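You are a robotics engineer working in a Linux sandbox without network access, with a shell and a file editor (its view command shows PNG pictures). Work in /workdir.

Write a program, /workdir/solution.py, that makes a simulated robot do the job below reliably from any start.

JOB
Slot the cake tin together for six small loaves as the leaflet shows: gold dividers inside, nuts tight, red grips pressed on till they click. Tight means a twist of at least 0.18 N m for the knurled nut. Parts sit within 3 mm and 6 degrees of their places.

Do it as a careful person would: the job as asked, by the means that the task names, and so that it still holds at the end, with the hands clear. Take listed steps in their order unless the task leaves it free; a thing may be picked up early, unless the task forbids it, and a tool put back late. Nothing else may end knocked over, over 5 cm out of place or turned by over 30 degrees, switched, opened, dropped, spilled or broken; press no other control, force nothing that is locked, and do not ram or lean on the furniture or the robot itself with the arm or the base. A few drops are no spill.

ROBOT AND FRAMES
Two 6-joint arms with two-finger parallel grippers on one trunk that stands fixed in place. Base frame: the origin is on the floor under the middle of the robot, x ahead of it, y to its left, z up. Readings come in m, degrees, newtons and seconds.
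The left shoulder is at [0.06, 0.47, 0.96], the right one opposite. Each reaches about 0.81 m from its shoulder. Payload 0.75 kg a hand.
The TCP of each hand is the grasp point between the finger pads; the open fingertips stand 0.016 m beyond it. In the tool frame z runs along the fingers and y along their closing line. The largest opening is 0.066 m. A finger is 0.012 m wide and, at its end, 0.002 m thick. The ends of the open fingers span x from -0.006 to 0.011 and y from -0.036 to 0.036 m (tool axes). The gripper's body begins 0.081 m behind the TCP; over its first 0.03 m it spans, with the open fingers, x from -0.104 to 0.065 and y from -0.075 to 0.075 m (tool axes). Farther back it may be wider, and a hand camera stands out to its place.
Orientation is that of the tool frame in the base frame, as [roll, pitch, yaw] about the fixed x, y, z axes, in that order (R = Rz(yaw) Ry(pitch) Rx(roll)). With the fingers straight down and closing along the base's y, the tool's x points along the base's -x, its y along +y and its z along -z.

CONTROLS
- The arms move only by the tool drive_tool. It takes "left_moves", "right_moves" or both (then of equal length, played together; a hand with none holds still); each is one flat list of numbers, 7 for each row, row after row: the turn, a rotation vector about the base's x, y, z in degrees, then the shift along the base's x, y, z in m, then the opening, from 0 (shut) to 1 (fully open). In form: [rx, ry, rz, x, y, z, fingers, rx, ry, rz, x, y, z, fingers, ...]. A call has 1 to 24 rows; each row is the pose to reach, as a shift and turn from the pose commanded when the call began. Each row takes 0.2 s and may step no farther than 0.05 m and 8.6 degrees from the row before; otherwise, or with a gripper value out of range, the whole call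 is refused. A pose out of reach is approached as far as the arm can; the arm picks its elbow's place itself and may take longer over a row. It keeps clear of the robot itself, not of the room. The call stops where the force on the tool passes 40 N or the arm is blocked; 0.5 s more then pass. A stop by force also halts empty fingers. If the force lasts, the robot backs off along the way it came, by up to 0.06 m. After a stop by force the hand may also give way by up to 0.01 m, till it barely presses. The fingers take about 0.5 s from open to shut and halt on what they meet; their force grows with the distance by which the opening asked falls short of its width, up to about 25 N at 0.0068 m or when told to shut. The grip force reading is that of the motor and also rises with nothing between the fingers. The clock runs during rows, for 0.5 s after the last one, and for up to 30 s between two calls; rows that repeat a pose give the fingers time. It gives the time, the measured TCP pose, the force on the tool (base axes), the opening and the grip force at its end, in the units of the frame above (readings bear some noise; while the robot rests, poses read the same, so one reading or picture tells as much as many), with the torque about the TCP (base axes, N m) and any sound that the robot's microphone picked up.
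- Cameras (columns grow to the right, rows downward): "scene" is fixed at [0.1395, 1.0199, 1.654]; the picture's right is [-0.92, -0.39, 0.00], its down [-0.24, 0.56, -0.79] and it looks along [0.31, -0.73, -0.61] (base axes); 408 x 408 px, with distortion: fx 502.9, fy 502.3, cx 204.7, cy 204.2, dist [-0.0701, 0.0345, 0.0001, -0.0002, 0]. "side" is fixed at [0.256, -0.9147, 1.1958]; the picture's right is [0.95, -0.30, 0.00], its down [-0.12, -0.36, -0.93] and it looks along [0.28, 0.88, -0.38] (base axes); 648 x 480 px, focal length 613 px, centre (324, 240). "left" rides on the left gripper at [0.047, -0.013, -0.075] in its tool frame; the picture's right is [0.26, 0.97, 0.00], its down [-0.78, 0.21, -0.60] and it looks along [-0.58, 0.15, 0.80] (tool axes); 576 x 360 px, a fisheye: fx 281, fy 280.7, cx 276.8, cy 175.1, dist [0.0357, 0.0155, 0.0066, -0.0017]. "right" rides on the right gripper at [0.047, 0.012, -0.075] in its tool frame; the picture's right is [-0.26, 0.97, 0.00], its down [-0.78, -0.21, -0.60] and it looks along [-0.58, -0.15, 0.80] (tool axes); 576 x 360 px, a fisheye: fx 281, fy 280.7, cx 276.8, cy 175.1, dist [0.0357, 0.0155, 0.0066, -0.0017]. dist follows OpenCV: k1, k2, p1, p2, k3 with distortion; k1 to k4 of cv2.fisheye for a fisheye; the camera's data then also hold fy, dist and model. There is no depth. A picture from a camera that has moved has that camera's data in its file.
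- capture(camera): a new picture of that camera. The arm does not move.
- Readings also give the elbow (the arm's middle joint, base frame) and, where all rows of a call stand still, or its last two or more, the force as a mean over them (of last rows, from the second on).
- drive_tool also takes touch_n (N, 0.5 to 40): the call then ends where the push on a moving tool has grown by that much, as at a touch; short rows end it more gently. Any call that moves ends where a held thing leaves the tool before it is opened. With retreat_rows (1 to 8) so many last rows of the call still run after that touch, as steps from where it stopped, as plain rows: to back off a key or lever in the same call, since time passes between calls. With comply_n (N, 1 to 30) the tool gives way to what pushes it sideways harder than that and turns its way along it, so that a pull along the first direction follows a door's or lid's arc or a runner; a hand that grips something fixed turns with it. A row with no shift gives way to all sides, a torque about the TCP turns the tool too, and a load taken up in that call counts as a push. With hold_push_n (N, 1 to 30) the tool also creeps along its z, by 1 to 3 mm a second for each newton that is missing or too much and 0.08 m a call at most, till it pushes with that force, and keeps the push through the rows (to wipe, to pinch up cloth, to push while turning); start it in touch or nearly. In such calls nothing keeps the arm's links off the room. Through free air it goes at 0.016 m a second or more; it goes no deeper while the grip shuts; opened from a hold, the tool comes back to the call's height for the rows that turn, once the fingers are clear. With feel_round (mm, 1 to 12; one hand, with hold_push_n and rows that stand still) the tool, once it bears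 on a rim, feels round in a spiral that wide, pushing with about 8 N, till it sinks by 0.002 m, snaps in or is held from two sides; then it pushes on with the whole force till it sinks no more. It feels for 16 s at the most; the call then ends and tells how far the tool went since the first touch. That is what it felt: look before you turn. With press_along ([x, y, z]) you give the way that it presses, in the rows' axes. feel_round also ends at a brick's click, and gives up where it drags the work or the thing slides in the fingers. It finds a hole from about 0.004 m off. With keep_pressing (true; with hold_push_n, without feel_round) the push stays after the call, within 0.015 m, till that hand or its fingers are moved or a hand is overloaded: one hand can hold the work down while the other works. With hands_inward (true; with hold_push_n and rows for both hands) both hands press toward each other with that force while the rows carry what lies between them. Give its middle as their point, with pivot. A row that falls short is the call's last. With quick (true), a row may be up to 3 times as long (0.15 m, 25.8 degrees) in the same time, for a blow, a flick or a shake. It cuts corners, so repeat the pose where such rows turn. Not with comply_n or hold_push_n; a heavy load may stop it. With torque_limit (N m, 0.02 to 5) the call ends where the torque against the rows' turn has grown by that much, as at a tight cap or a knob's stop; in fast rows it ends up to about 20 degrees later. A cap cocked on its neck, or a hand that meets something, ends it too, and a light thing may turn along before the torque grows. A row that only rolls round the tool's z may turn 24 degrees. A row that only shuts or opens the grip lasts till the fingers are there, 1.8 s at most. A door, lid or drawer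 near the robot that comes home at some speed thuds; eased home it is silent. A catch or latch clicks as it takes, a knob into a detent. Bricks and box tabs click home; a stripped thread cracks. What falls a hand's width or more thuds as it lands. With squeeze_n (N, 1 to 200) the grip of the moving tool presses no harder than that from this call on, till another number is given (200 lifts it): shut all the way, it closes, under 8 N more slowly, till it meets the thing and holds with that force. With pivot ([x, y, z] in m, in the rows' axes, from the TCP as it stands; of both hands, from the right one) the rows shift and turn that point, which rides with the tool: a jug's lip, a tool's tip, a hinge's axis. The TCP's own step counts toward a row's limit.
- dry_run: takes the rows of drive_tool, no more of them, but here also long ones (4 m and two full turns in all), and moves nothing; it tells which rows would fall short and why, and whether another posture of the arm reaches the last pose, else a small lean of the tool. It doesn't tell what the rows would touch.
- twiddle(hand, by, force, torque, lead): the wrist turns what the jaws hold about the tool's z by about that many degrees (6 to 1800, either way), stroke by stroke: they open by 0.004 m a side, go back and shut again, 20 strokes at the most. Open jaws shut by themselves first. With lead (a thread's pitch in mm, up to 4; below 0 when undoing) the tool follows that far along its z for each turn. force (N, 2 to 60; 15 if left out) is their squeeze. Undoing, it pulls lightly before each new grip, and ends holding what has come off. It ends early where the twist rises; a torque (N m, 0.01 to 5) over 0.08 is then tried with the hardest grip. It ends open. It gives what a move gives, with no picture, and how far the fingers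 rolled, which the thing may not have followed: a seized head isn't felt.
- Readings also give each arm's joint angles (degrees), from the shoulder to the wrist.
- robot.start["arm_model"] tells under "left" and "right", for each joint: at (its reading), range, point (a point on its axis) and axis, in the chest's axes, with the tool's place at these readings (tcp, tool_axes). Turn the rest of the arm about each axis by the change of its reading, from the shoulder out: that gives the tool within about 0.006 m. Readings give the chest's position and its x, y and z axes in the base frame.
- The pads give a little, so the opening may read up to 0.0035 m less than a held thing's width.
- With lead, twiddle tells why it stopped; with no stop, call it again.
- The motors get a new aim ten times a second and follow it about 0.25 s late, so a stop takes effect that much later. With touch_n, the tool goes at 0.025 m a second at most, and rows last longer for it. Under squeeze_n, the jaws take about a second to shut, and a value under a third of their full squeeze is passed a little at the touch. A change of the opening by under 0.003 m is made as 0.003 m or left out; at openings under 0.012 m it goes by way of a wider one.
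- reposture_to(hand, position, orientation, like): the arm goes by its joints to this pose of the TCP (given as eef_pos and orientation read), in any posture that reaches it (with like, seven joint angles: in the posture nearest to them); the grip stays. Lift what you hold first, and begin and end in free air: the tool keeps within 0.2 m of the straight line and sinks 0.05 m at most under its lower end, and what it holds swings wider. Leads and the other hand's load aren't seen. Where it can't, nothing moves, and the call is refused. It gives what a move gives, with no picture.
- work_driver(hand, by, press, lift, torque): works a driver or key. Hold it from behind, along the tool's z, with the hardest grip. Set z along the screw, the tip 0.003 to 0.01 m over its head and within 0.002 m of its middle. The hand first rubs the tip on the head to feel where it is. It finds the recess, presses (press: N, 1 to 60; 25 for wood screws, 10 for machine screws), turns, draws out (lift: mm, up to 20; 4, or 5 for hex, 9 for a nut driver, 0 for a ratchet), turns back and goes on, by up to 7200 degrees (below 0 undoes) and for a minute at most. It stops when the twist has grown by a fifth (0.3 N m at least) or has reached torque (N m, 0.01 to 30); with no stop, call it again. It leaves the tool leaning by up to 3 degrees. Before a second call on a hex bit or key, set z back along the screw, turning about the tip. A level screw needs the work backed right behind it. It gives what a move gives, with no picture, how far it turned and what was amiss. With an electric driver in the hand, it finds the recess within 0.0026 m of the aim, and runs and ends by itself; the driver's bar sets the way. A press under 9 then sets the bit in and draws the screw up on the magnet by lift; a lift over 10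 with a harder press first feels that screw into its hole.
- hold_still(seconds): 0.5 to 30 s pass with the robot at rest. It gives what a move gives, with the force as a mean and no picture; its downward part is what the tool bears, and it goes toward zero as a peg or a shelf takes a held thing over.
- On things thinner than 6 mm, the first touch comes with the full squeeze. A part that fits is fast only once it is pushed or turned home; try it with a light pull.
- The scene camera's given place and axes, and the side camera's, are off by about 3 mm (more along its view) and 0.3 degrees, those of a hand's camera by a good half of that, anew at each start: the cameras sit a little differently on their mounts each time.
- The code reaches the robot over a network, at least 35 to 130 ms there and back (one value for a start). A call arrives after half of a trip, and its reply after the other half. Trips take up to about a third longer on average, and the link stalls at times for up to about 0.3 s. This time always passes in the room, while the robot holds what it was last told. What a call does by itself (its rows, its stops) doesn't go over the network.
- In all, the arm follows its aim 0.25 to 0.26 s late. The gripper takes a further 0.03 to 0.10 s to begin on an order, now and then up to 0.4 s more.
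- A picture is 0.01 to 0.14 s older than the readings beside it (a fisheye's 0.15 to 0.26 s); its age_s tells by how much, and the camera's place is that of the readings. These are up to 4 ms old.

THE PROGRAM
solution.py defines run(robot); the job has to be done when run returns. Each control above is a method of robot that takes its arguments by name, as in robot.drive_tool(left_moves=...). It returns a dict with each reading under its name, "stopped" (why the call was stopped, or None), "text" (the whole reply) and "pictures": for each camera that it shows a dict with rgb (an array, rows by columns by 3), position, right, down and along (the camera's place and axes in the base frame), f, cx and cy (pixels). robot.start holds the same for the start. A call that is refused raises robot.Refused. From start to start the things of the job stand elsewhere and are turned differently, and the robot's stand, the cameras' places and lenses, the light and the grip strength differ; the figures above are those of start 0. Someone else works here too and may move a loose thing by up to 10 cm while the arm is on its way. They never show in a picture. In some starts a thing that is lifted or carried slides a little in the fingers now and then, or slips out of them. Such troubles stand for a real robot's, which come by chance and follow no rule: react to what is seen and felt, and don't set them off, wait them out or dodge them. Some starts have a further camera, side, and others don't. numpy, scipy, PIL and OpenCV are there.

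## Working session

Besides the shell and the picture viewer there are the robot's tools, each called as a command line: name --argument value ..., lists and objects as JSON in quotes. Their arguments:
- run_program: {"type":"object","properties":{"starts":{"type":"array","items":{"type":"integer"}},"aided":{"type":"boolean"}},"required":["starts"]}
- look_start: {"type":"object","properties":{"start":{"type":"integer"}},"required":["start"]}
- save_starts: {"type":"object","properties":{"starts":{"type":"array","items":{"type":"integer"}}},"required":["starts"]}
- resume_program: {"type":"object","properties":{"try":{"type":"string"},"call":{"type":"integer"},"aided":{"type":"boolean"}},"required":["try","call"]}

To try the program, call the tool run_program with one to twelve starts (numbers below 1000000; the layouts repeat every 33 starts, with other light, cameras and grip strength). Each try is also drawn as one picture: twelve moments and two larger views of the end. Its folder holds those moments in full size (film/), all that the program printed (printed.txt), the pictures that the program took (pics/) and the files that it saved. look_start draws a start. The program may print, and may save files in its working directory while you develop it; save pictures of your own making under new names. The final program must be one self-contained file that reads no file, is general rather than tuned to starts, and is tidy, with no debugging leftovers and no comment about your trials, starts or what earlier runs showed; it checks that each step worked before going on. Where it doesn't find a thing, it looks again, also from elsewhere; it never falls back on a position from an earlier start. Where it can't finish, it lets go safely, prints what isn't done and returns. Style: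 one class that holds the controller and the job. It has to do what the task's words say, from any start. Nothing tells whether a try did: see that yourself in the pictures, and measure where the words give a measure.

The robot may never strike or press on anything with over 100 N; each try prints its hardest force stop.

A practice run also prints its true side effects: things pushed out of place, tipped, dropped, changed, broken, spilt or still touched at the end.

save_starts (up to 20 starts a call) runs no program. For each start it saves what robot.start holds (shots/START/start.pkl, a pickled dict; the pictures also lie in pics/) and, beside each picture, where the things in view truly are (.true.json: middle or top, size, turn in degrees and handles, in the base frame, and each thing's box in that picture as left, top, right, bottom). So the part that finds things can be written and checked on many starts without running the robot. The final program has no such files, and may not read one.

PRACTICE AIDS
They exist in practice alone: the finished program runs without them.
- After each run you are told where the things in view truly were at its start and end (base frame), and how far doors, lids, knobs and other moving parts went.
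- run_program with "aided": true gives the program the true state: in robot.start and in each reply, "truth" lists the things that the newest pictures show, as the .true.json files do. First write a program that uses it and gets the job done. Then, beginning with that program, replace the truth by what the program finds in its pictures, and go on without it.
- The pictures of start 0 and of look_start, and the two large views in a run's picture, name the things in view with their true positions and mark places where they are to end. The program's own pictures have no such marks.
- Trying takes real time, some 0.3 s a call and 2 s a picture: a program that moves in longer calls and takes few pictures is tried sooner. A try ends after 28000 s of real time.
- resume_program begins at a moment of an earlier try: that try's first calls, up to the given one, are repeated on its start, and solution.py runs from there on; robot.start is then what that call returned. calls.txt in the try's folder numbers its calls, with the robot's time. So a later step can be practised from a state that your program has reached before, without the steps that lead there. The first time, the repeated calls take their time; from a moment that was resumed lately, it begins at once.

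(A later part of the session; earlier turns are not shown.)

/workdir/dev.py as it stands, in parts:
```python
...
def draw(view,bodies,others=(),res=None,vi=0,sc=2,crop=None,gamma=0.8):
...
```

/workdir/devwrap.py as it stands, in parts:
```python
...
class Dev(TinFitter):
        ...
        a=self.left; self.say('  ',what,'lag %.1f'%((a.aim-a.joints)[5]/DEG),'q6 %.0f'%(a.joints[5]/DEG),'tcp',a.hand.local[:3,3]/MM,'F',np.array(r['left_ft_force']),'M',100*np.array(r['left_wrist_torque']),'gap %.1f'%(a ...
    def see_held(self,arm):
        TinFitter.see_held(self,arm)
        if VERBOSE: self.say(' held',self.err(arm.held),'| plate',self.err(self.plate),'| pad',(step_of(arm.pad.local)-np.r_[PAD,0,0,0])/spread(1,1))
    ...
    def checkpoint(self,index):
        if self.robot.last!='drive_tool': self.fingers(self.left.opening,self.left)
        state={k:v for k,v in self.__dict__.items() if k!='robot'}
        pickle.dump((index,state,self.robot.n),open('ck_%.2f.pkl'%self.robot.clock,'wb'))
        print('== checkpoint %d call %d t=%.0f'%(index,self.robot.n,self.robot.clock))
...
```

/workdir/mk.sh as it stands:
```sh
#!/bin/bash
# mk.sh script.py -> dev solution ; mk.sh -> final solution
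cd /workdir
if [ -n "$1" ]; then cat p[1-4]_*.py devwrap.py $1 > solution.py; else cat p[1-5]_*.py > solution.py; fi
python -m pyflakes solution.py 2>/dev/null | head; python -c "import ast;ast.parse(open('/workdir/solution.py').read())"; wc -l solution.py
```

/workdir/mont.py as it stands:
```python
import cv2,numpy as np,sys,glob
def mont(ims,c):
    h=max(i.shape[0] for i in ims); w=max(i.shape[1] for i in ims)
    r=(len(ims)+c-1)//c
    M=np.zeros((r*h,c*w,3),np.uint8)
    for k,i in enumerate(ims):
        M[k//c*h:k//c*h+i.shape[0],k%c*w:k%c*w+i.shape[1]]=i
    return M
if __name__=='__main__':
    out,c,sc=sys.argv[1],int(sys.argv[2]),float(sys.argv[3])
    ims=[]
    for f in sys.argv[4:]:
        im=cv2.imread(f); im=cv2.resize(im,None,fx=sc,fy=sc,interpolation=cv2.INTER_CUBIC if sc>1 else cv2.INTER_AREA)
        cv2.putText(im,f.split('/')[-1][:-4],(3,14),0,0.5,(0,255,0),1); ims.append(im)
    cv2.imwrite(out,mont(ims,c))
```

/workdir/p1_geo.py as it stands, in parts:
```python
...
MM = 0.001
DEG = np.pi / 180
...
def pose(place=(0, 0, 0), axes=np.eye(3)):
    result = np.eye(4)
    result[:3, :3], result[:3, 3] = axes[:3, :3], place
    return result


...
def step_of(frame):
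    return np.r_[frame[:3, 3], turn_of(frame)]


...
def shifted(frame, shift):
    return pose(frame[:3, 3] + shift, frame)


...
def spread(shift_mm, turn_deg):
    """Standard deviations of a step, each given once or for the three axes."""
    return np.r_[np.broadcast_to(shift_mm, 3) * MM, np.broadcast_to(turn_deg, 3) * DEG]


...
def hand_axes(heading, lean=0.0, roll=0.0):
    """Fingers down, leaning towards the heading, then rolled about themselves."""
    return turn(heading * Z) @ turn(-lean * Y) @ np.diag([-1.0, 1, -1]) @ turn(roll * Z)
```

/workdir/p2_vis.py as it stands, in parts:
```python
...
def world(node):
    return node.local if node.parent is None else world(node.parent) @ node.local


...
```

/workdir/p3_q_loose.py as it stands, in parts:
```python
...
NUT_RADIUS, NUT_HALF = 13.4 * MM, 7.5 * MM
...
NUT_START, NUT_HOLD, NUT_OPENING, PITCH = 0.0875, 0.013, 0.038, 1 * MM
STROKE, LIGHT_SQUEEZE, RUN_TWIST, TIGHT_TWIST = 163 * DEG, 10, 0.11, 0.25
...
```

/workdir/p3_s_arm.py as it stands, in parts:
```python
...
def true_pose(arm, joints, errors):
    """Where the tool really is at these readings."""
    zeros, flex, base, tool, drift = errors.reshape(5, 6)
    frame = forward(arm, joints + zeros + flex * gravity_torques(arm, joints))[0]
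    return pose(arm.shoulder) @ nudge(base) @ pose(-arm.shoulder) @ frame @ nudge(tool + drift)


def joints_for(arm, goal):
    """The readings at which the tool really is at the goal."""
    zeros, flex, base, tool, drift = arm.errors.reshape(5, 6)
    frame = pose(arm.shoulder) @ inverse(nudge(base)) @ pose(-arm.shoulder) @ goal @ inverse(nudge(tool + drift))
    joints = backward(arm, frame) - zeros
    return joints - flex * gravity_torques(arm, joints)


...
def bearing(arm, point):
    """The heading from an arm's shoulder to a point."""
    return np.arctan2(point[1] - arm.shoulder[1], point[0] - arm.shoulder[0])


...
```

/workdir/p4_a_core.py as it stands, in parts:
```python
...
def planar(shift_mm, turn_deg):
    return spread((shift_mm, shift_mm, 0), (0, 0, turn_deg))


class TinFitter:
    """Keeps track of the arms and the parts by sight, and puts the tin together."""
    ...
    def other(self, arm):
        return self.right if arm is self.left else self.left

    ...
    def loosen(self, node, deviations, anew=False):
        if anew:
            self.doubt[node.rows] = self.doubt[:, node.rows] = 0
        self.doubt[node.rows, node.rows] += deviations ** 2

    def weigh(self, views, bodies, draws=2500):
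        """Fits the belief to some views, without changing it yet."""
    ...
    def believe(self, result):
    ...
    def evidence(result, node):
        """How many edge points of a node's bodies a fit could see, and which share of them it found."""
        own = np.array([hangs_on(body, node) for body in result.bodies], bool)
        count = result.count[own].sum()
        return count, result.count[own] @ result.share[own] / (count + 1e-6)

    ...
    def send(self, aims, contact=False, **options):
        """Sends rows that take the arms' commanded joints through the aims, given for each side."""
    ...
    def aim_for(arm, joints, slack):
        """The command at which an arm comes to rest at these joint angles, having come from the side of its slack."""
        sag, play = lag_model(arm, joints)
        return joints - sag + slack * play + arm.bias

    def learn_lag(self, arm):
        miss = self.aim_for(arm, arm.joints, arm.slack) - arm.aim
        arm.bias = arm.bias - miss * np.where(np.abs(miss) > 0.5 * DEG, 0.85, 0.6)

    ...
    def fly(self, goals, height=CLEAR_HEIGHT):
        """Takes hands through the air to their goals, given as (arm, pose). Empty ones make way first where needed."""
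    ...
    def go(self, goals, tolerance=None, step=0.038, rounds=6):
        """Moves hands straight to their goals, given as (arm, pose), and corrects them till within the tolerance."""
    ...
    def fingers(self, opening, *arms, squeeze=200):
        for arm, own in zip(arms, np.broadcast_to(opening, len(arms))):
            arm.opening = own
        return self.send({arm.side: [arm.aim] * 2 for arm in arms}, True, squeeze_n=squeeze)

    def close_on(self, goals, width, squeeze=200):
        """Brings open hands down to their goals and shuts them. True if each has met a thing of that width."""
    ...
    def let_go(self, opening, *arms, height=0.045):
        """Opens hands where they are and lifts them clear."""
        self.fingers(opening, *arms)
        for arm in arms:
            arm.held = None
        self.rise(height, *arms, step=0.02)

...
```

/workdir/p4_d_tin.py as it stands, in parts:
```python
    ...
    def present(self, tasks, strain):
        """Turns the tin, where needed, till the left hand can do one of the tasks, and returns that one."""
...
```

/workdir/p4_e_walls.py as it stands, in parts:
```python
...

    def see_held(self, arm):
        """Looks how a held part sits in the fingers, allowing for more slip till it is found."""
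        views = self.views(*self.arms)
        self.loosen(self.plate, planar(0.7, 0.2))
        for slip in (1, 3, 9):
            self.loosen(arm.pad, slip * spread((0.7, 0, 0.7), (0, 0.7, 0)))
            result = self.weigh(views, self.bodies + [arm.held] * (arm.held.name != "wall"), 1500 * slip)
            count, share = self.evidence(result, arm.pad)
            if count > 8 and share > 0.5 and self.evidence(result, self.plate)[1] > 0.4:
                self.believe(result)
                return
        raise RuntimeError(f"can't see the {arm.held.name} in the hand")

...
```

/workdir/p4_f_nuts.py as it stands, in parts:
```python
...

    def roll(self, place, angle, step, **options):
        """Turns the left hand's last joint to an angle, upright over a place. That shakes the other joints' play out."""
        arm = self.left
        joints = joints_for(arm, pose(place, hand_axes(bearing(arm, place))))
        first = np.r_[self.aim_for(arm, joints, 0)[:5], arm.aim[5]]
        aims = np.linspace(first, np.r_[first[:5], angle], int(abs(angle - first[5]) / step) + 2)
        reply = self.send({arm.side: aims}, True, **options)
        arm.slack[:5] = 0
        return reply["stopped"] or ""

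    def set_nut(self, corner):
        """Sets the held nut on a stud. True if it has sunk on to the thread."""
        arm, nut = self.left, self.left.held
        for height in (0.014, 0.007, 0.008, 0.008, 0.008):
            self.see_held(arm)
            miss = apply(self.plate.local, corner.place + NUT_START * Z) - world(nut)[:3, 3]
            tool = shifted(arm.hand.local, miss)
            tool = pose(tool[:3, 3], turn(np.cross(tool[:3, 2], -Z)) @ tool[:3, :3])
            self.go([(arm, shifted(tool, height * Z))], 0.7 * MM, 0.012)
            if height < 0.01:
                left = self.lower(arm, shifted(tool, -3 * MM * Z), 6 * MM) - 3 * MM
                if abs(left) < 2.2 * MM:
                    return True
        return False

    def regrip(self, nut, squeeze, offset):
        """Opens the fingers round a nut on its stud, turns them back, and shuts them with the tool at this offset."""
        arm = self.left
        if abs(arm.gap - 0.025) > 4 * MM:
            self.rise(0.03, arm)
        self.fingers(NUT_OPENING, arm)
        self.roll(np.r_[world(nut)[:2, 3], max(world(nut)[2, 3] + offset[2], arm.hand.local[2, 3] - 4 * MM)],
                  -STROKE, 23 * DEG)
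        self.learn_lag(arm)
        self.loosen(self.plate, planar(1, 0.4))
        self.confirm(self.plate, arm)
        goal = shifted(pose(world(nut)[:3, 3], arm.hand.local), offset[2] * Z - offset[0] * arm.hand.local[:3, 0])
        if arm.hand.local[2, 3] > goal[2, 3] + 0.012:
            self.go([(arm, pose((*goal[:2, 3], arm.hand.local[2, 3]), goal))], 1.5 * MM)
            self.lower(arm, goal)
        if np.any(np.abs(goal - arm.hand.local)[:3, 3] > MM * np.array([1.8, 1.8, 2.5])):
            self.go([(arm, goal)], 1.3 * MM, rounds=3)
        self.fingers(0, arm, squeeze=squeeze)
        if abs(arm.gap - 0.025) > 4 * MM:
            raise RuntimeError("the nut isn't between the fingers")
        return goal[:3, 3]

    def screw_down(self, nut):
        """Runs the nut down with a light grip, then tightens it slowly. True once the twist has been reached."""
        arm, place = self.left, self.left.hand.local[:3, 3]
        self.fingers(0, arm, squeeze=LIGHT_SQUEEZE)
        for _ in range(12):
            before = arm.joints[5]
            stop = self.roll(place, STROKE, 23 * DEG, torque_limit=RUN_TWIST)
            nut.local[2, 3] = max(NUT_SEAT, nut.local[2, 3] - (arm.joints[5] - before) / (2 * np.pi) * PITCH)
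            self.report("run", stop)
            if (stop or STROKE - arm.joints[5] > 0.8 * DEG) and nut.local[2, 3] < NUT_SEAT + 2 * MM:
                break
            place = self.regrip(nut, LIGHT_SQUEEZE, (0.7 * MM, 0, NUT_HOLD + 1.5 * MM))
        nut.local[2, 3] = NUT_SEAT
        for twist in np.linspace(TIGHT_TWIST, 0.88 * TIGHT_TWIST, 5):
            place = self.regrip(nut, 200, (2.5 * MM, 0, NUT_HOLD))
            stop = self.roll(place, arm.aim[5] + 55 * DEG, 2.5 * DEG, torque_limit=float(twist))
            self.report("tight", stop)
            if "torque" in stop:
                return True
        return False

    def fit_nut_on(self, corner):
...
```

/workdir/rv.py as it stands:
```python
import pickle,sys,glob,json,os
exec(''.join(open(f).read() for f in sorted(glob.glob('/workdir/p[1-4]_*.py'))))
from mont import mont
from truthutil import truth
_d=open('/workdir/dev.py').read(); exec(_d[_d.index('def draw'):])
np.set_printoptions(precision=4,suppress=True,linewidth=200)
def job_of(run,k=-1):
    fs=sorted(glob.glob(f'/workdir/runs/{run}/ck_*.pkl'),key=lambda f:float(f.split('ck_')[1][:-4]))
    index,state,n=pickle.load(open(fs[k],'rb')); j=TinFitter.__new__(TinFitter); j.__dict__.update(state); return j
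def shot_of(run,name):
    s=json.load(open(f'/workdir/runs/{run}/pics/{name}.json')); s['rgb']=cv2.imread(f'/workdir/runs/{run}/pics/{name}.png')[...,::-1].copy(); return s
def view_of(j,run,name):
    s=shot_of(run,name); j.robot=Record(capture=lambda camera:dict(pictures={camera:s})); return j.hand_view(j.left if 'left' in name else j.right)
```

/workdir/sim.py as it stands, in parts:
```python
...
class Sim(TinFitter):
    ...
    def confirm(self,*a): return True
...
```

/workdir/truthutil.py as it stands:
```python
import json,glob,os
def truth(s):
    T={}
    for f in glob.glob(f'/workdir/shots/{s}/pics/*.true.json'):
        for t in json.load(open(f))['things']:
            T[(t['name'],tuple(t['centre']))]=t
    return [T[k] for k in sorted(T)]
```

```bash
cd /workdir && python - <<'EOF'
s=open('p4_f_nuts.py').read()
old=s[s.index('    def roll('):s.index('    def set_nut')]
new='''    def upright(self, place, angle):
        """The left arm's joint readings with the tool upright at a place and the last joint at an angle."""
        return np.r_[joints_for(self.left, pose(place, hand_axes(bearing(self.left, place))))[:5], angle]

    def roll(self, place, angle, step, **options):
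        """Turns the left hand's last joint to an angle, which shakes the other joints' play out. Returns why it stopped."""
        arm = self.left
        last = np.r_[self.aim_for(arm, self.upright(place, angle), 0)[:5], angle]
        aims = np.linspace(np.r_[last[:5], arm.aim[5]], last, int(abs(angle - arm.aim[5]) / step) + 2)
        reply = self.send({arm.side: aims}, True, **options)
        arm.slack[:5] = 0
        return reply["stopped"] or ""

'''
s=s.replace(old,new)
old=s[s.index('    def regrip('):s.index('    def screw_down')]
new='''    def regrip(self, nut, squeeze, ahead, above):
        """Lets go of a nut on its stud, turns the hand back, and takes the nut so far along and below the TCP."""
        arm = self.left

        def goal():
            tool = true_pose(arm, self.upright(world(nut)[:3, 3] + above * Z, -STROKE), arm.errors)
            return shifted(tool, -ahead * tool[:3, 0])

        if abs(arm.gap - 0.025) < 4 * MM:
            self.fingers(NUT_OPENING, arm)
            self.roll(goal()[:3, 3], -STROKE, 23 * DEG)
            self.learn_lag(arm)
        else:
            self.let_go(NUT_OPENING, arm)
            self.fly([(arm, shifted(goal(), 0.045 * Z))])
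        self.loosen(self.plate, planar(1, 0.4))
        self.confirm(self.plate, arm)
        if arm.hand.local[2, 3] > goal()[2, 3] + 0.012:
            self.fly([(arm, shifted(goal(), 0.03 * Z))])
            self.close_on([(arm, goal())], 2 * NUT_RADIUS, squeeze)
        else:
            if np.any(np.abs(goal() - arm.hand.local)[:3, 3] > MM * np.array([1.8, 1.8, 2.5])):
                self.go([(arm, goal())], 1.3 * MM, rounds=3)
            self.fingers(0, arm, squeeze=squeeze)
        if abs(arm.gap - 0.025) > 4 * MM:
            raise RuntimeError("the nut isn't between the fingers")
        return goal()[:3, 3]

'''
s=s.replace(old,new)
s=s.replace("self.regrip(nut, LIGHT_SQUEEZE, (0.7 * MM, 0, NUT_HOLD + 1.5 * MM))","self.regrip(nut, LIGHT_SQUEEZE, 0.7 * MM, NUT_HOLD + 1.5 * MM)")
s=s.replace("self.regrip(nut, 200, (2.5 * MM, 0, NUT_HOLD))","self.regrip(nut, 200, 2.5 * MM, NUT_HOLD)")
open('p4_f_nuts.py','w').write(s)
EOF
cat > s3.py <<'EOF'
VERBOSE=True; KEEP=False
def script(j,index):
    while bare := [corner for corner in j.corners if not corner.tight]:
        j.fit_nut_on(j.present(bare, j.stud_strain)); j.checkpoint(4)
EOF
./mk.sh s3.py
```

```text
2268 solution.py
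```

resume_program --try "015_start0" --call 361 --aided true

```text
start 0: the program crashed; ended at 502 s after 21 calls; force stops 0; side effects: tin floor is still touched; tin nut2 is still touched; picture: runs/025_start0/film.png
truly, at the start (base frame, m): tin floor plate middle [0.54, -0.076, 0.782], turned -91.0 degrees; side wall middle [0.565, 0.23, 0.783], turned -90.0 degrees; side wall middle [0.675, 0.23, 0.783], turned -90.0 degrees; middle divider middle [0.62, 0.23, 0.783], turned -90.0 degrees; end wall middle [0.532, -0.271, 0.783], turned -1.0 degrees; end wall middle [0.529, -0.391, 0.783], turned -1.0 degrees; cross divider middle [0.531, -0.331, 0.783], turned -1.0 degrees; cross divider middle [0.528, -0.451, 0.783], turned -1.0 degrees; knurled nut middle [0.488, 0.23, 0.755], turned 71.0 degrees; knurled nut middle [0.477, 0.395, 0.747], turned 113.0 degrees; knurled nut middle [0.425, 0.197, 0.755], turned -90.0 degrees; knurled nut middle [0.438, 0.09, 0.754], turned -119.0 degrees; tin grip middle [0.372, 0.348, 0.752], turned -99.0 degrees; tin grip middle [0.493, 0.175, 0.759], turned -90.0 degrees; small wall stand middle [0.545, 0.23, 0.754], turned -90.0 degrees
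truly, at the end (base frame, m): tin floor plate middle [0.403, -0.085, 0.782], turned -54.0 degrees; side wall middle [0.33, -0.139, 0.779], turned -54.0 degrees; side wall middle [0.476, -0.033, 0.779], turned -54.0 degrees; middle divider middle [0.403, -0.086, 0.779], turned -54.0 degrees; end wall middle [0.456, -0.158, 0.779], turned 36.0 degrees; end wall middle [0.35, -0.013, 0.779], turned 36.0 degrees; cross divider middle [0.421, -0.11, 0.779], turned 36.0 degrees; cross divider middle [0.385, -0.061, 0.779], turned 36.0 degrees; knurled nut middle [0.457, 0.231, 0.755], turned 72.0 degrees; knurled nut middle [0.477, 0.395, 0.747], turned 113.0 degrees; knurled nut middle [0.423, 0.054, 0.857], turned -18.0 degrees; knurled nut middle [0.382, 0.275, 0.755], turned -6.0 degrees; tin grip middle [0.371, 0.428, 0.748], turned -99.0 degrees; tin grip middle [0.463, 0.176, 0.759], turned -89.0 degrees; small wall stand middle [0.514, 0.232, 0.754], turned -89.0 degrees; large wall stand middle [0.53, -0.389, 0.754], turned -90.0 degrees
resumed /workdir/runs/015_start0/ck_470.00.pkl 3
 480s #368  close True [('l', '25.1', array([-0.4,  0.2, -0.8]))]
 502s #380  close True [('r', '5.3', array([-1.4,  0.1, -1. ]))]
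end calls 382 t 501.5
Traceback (most recent call last):
  File "solution.py", line 2259, in run
    try: script(job,index)
         ~~~~~~^^^^^^^^^^^
  File "solution.py", line 2268, in script
    j.fit_nut_on(j.present(bare, j.stud_strain)); j.checkpoint(4)
    ~~~~~~~~~~~~^^^^^^^^^^^^^^^^^^^^^^^^^^^^^^^^
  File "solution.py", line 2245, in fit_nut_on
    TinFitter.fit_nut_on(self,c); self.say('nut',c.tight,self.nut_angles(),self.err(self.plate))
    ~~~~~~~~~~~~~~~~~~~~^^^^^^^^
  File "solution.py", line 2081, in fit_nut_on
    if not self.set_nut(corner):
           ~~~~~~~~~~~~^^^^^^^^
  File "solution.py", line 2015, in set_nut
    self.see_held(arm)
    ~~~~~~~~~~~~~^^^^^
  File "solution.py", line 2222, in see_held
    TinFitter.see_held(self,arm)
    ~~~~~~~~~~~~~~~~~~^^^^^^^^^^
  File "solution.py", line 1910, in see_held
    raise RuntimeError(f"can't see the {arm.held.name} in the hand")
RuntimeError: can't see the nut in the hand
```

```bash
cd /workdir && ls runs/025_start0/pics/*.png; cat >> rv.py <<'EOF'
def last_pics(run,n=2): return sorted((os.path.basename(f)[:-4] for f in glob.glob(f'/workdir/runs/{run}/pics/*.png')),key=lambda s:int(s.split('_')[0]))[-n:]
EOF
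cat > t.py <<'EOF'
exec(open('rv.py').read())
run='025_start0'; j=job_of(run); V=[view_of(j,run,n) for n in last_pics(run)]
a=j.left; print(step_of(a.pad.local)/spread(1,1),np.sqrt(np.diag(j.doubt)[a.pad.rows])/spread(1,1))
j.loosen(a.pad,spread((2,.25,2),(.3,2,.3)),anew=True)
B=j.bodies+[a.held]
for vs in (V,V[:1]):
    r=j.weigh(vs,B,1500); print(r.count.round(),r.share.round(2),r.strain,j.evidence(r,a.pad),j.evidence(r,j.plate))
r=j.weigh(V,B,1500); j.believe(r); print(step_of(a.pad.local)/spread(1,1))
cv2.imwrite('v/a.png',np.vstack([draw(v,B,res=r,vi=i) for i,v in enumerate(V)]))
EOF
python t.py
```

```text
runs/025_start0/pics/404_left.png
runs/025_start0/pics/414_right.png
runs/025_start0/pics/423_left.png
runs/025_start0/pics/424_right.png
[ 3.  0. 11.  0.  0.  0.] [6.752 0.25  6.752 0.3   6.752 0.3  ]
[ 55.  57.  40.  59.  33.  96.  61.  47.  15. 139.  49.] [0.71 0.83 0.86 0.67 0.76 0.91 0.71 0.86 0.58 0.7  0.46] 3.1259530133812388 (np.float64(49.171418744231254), np.float64(0.4608871145372549)) (np.float64(514.1949409884694), np.float64(0.7728694286871224))
[43.  0.  0. 40.  0. 21. 25. 16.  0. 59. 33.] [0.75 0.   0.   0.67 0.   0.88 0.68 0.95 0.   0.63 0.64] 2.0682099569123156 (np.float64(33.0), np.float64(0.6407907100866109)) (np.float64(159.5632262532876), np.float64(0.7120147217890721))
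[ 1.5008  0.0638 10.4602  0.01   -0.9347 -0.0039]
```

View /workdir/v/a.png

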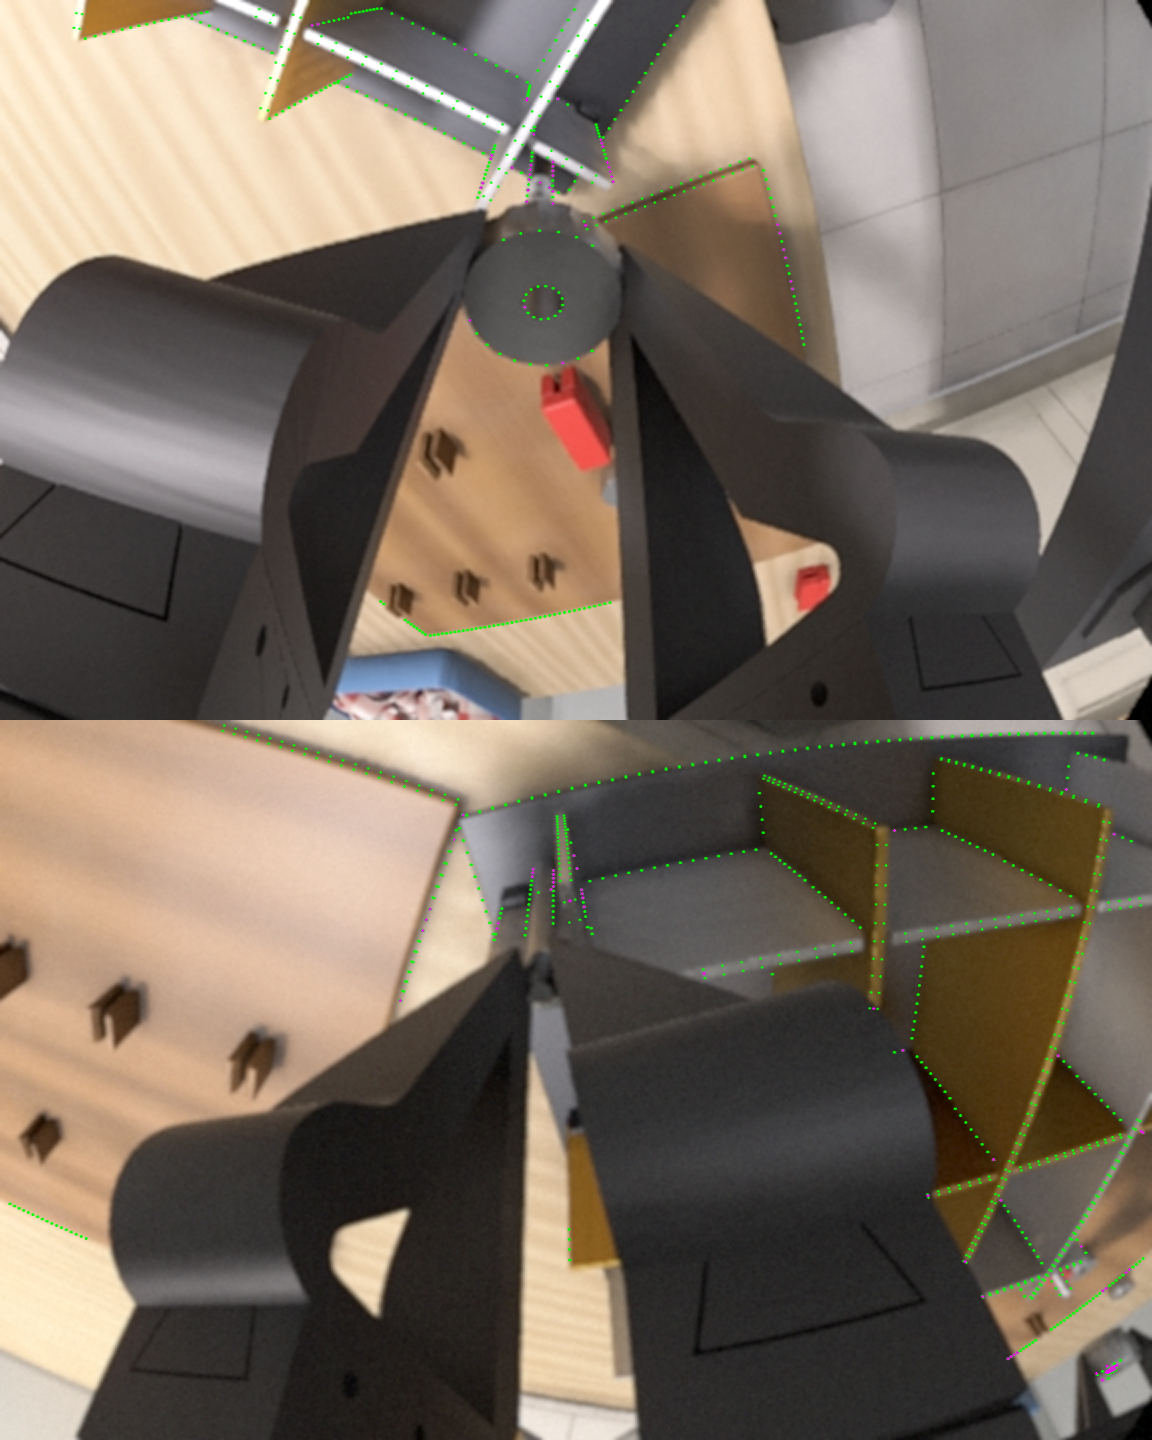

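```bash
cd /workdir && python - <<'EOF'
s=open('p4_e_walls.py').read()
s=s.replace('''    def see_held(self, arm):
        """Looks how a held part sits in the fingers, allowing for more slip till it is found."""
        views = self.views(*self.arms)
''','''    def see_held(self, arm, *watchers):
        """Looks how a held part sits in the fingers, allowing for more slip till it is found."""
        views = self.views(arm, *watchers)
''').replace("if count > 8 and share > 0.5 and","if count > 8 and share > (0.5 if watchers else 0.35) and").replace("            self.see_held(arm)\n","            self.see_held(arm, self.other(arm))\n")
open('p4_e_walls.py','w').write(s)
s=open('p4_g_grips.py').read()
s=s.replace("self.see_held(arm)","self.see_held(arm, self.right)")
open('p4_g_grips.py','w').write(s)
s=open('devwrap.py').read()
s=s.replace("def see_held(self,arm):\n        TinFitter.see_held(self,arm)","def see_held(self,arm,*w):\n        TinFitter.see_held(self,arm,*w)")
open('devwrap.py','w').write(s)
EOF
./mk.sh s3.py
```

```text
2268 solution.py
```

resume_program --try "015_start0" --call 361 --aided true

```text
start 0: the program crashed; ended at 504 s after 22 calls; force stops 0; side effects: tin floor is still touched; tin nut2 is still touched; picture: runs/026_start0/film.png
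truly, at the start (base frame, m): tin floor plate middle [0.54, -0.076, 0.782], turned -91.0 degrees; side wall middle [0.565, 0.23, 0.783], turned -90.0 degrees; side wall middle [0.675, 0.23, 0.783], turned -90.0 degrees; middle divider middle [0.62, 0.23, 0.783], turned -90.0 degrees; end wall middle [0.532, -0.271, 0.783], turned -1.0 degrees; end wall middle [0.529, -0.391, 0.783], turned -1.0 degrees; cross divider middle [0.531, -0.331, 0.783], turned -1.0 degrees; cross divider middle [0.528, -0.451, 0.783], turned -1.0 degrees; knurled nut middle [0.488, 0.23, 0.755], turned 71.0 degrees; knurled nut middle [0.477, 0.395, 0.747], turned 113.0 degrees; knurled nut middle [0.425, 0.197, 0.755], turned -90.0 degrees; knurled nut middle [0.438, 0.09, 0.754], turned -119.0 degrees; tin grip middle [0.372, 0.348, 0.752], turned -99.0 degrees; tin grip middle [0.493, 0.175, 0.759], turned -90.0 degrees; small wall stand middle [0.545, 0.23, 0.754], turned -90.0 degrees
truly, at the end (base frame, m): tin floor plate middle [0.403, -0.085, 0.782], turned -54.0 degrees; side wall middle [0.33, -0.139, 0.779], turned -54.0 degrees; side wall middle [0.476, -0.033, 0.779], turned -54.0 degrees; middle divider middle [0.403, -0.086, 0.779], turned -54.0 degrees; end wall middle [0.456, -0.158, 0.779], turned 36.0 degrees; end wall middle [0.35, -0.013, 0.779], turned 36.0 degrees; cross divider middle [0.421, -0.11, 0.779], turned 36.0 degrees; cross divider middle [0.385, -0.062, 0.779], turned 36.0 degrees; knurled nut middle [0.457, 0.231, 0.755], turned 72.0 degrees; knurled nut middle [0.477, 0.395, 0.747], turned 113.0 degrees; knurled nut middle [0.424, 0.053, 0.857], turned -19.0 degrees; knurled nut middle [0.382, 0.275, 0.755], turned -6.0 degrees; tin grip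 middle [0.371, 0.428, 0.748], turned -99.0 degrees; tin grip middle [0.463, 0.176, 0.759], turned -89.0 degrees; small wall stand middle [0.514, 0.232, 0.754], turned -89.0 degrees; large wall stand middle [0.53, -0.389, 0.754], turned -90.0 degrees
resumed /workdir/runs/015_start0/ck_470.00.pkl 3
 480s #369  close True [('l', '25.1', array([ 1.4, -1.3,  1.5]))]
 503s #382  close True [('r', '5.3', array([-0.6,  0.8,  0.8]))]
end calls 383 t 503.2
Traceback (most recent call last):
  File "solution.py", line 2259, in run
    try: script(job,index)
         ~~~~~~^^^^^^^^^^^
  File "solution.py", line 2268, in script
    j.fit_nut_on(j.present(bare, j.stud_strain)); j.checkpoint(4)
    ~~~~~~~~~~~~^^^^^^^^^^^^^^^^^^^^^^^^^^^^^^^^
  File "solution.py", line 2245, in fit_nut_on
    TinFitter.fit_nut_on(self,c); self.say('nut',c.tight,self.nut_angles(),self.err(self.plate))
    ~~~~~~~~~~~~~~~~~~~~^^^^^^^^
  File "solution.py", line 2081, in fit_nut_on
    if not self.set_nut(corner):
           ~~~~~~~~~~~~^^^^^^^^
  File "solution.py", line 2015, in set_nut
    self.see_held(arm)
    ~~~~~~~~~~~~~^^^^^
  File "solution.py", line 2222, in see_held
    TinFitter.see_held(self,arm,*w)
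    ~~~~~~~~~~~~~~~~~~^^^^^^^^^^^^^
  File "solution.py", line 1910, in see_held
    raise RuntimeError(f"can't see the {arm.held.name} in the hand")
RuntimeError: can't see the nut in the hand
```

```bash
cd /workdir && cat > t.py <<'EOF'
exec(open('rv.py').read())
run='026_start0'; j=job_of(run); V=[view_of(j,run,n) for n in last_pics(run,1)]
a=j.left; print(step_of(a.pad.local)/spread(1,1),np.sqrt(np.diag(j.doubt)[a.pad.rows])/spread(1,1))
B=j.bodies+[a.held]
for s in (1.2,2.4,6):
    j.loosen(a.pad,spread((s,.25,s),(.3,s,.3)),anew=True)
    r=j.weigh(V,B,1500); print(r.count.round(),r.share.round(2),r.strain,j.evidence(r,a.pad),j.evidence(r,j.plate))
j.believe(r); print(step_of(a.pad.local)/spread(1,1))
cv2.imwrite('v/a.png',np.vstack([draw(v,B,res=r,vi=i,sc=4,crop=(150,0,400,220)) for i,v in enumerate(V)]))
EOF
python t.py
```

```text
[ 3.  0. 11.  0.  0.  0.] [6.752 0.25  6.752 0.3   6.752 0.3  ]
[42.  0.  0. 40.  0. 20. 25. 16.  0. 52. 33.] [0.74 0.   0.   0.65 0.   0.85 0.68 0.94 0.   0.7  0.13] 2.105698213929946 (np.float64(33.0), np.float64(0.1272024910768534)) (np.float64(152.2384837909219), np.float64(0.7274003861456619))
[43.  0.  0. 40.  0. 20. 25. 16.  0. 54. 33.] [0.73 0.   0.   0.65 0.   0.85 0.68 0.94 0.   0.69 0.12] 2.050939986533399 (np.float64(33.0), np.float64(0.1215572765554362)) (np.float64(154.80129866837177), np.float64(0.7232371094562701))
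[42.  0.  0. 40.  0. 20. 25. 16.  0. 52. 34.] [0.74 0.   0.   0.65 0.   0.85 0.68 0.94 0.   0.7  0.18] 2.1736697296553347 (np.float64(33.599999999999994), np.float64(0.17566548010034733)) (np.float64(152.23851444015375), np.float64(0.7274019807232835))
[ 1.7045 -0.0509 15.59   -0.0151  1.1671  0.0002]
```

View /workdir/v/a.png

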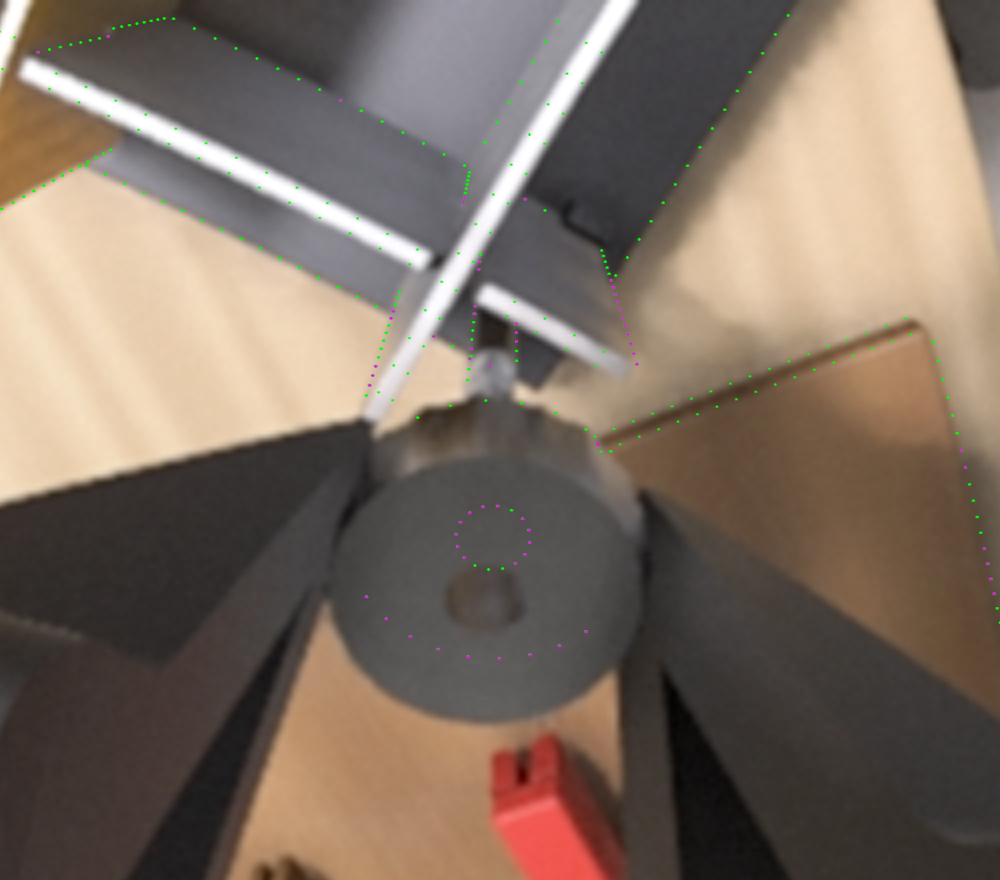

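```bash
cd /workdir && ls && wc -l p*.py
```

```text
an1.py
an2.py
an3.py
base0.py
bundle0.pkl
data.py
dev.py
devwrap.py
exp.py
exp_fric.py
faults
fit_finger.py
kin.py
m1.py
m2.py
mk.sh
mock.py
mont.py
o1.txt
o2.txt
p1_geo.py
p2_vis.py
p2_w_sweep.py
p3_parts.py
p3_q_loose.py
p3_r_hand.py
p3_s_arm.py
p4_a_core.py
p4_b_survey.py
p4_c_loose.py
p4_d_tin.py
p4_e_walls.py
p4_f_nuts.py
p4_g_grips.py
p4_h_job.py
pics
plot.py
runs
rv.py
s1.py
s2.py
s3.py
s4.py
s5.py
shots
sim.py
solution.py
start0
t.py
t10.py
t11.py
t12.py
t2.py
t3.py
t4.py
t5.py
t6.py
t7.py
t8.py
t9.py
truthutil.py
v
x1.py
x2.py
x3.py
x4.py
x5.py
xc.py
   107 p1_geo.py
   380 p2_vis.py
    67 p2_w_sweep.py
   111 p3_parts.py
   170 p3_q_loose.py
    83 p3_r_hand.py
   144 p3_s_arm.py
   345 p4_a_core.py
   150 p4_b_survey.py
   131 p4_c_loose.py
   141 p4_d_tin.py
   134 p4_e_walls.py
   126 p4_f_nuts.py
    56 p4_g_grips.py
    40 p4_h_job.py
    22 plot.py
  2207 total
```

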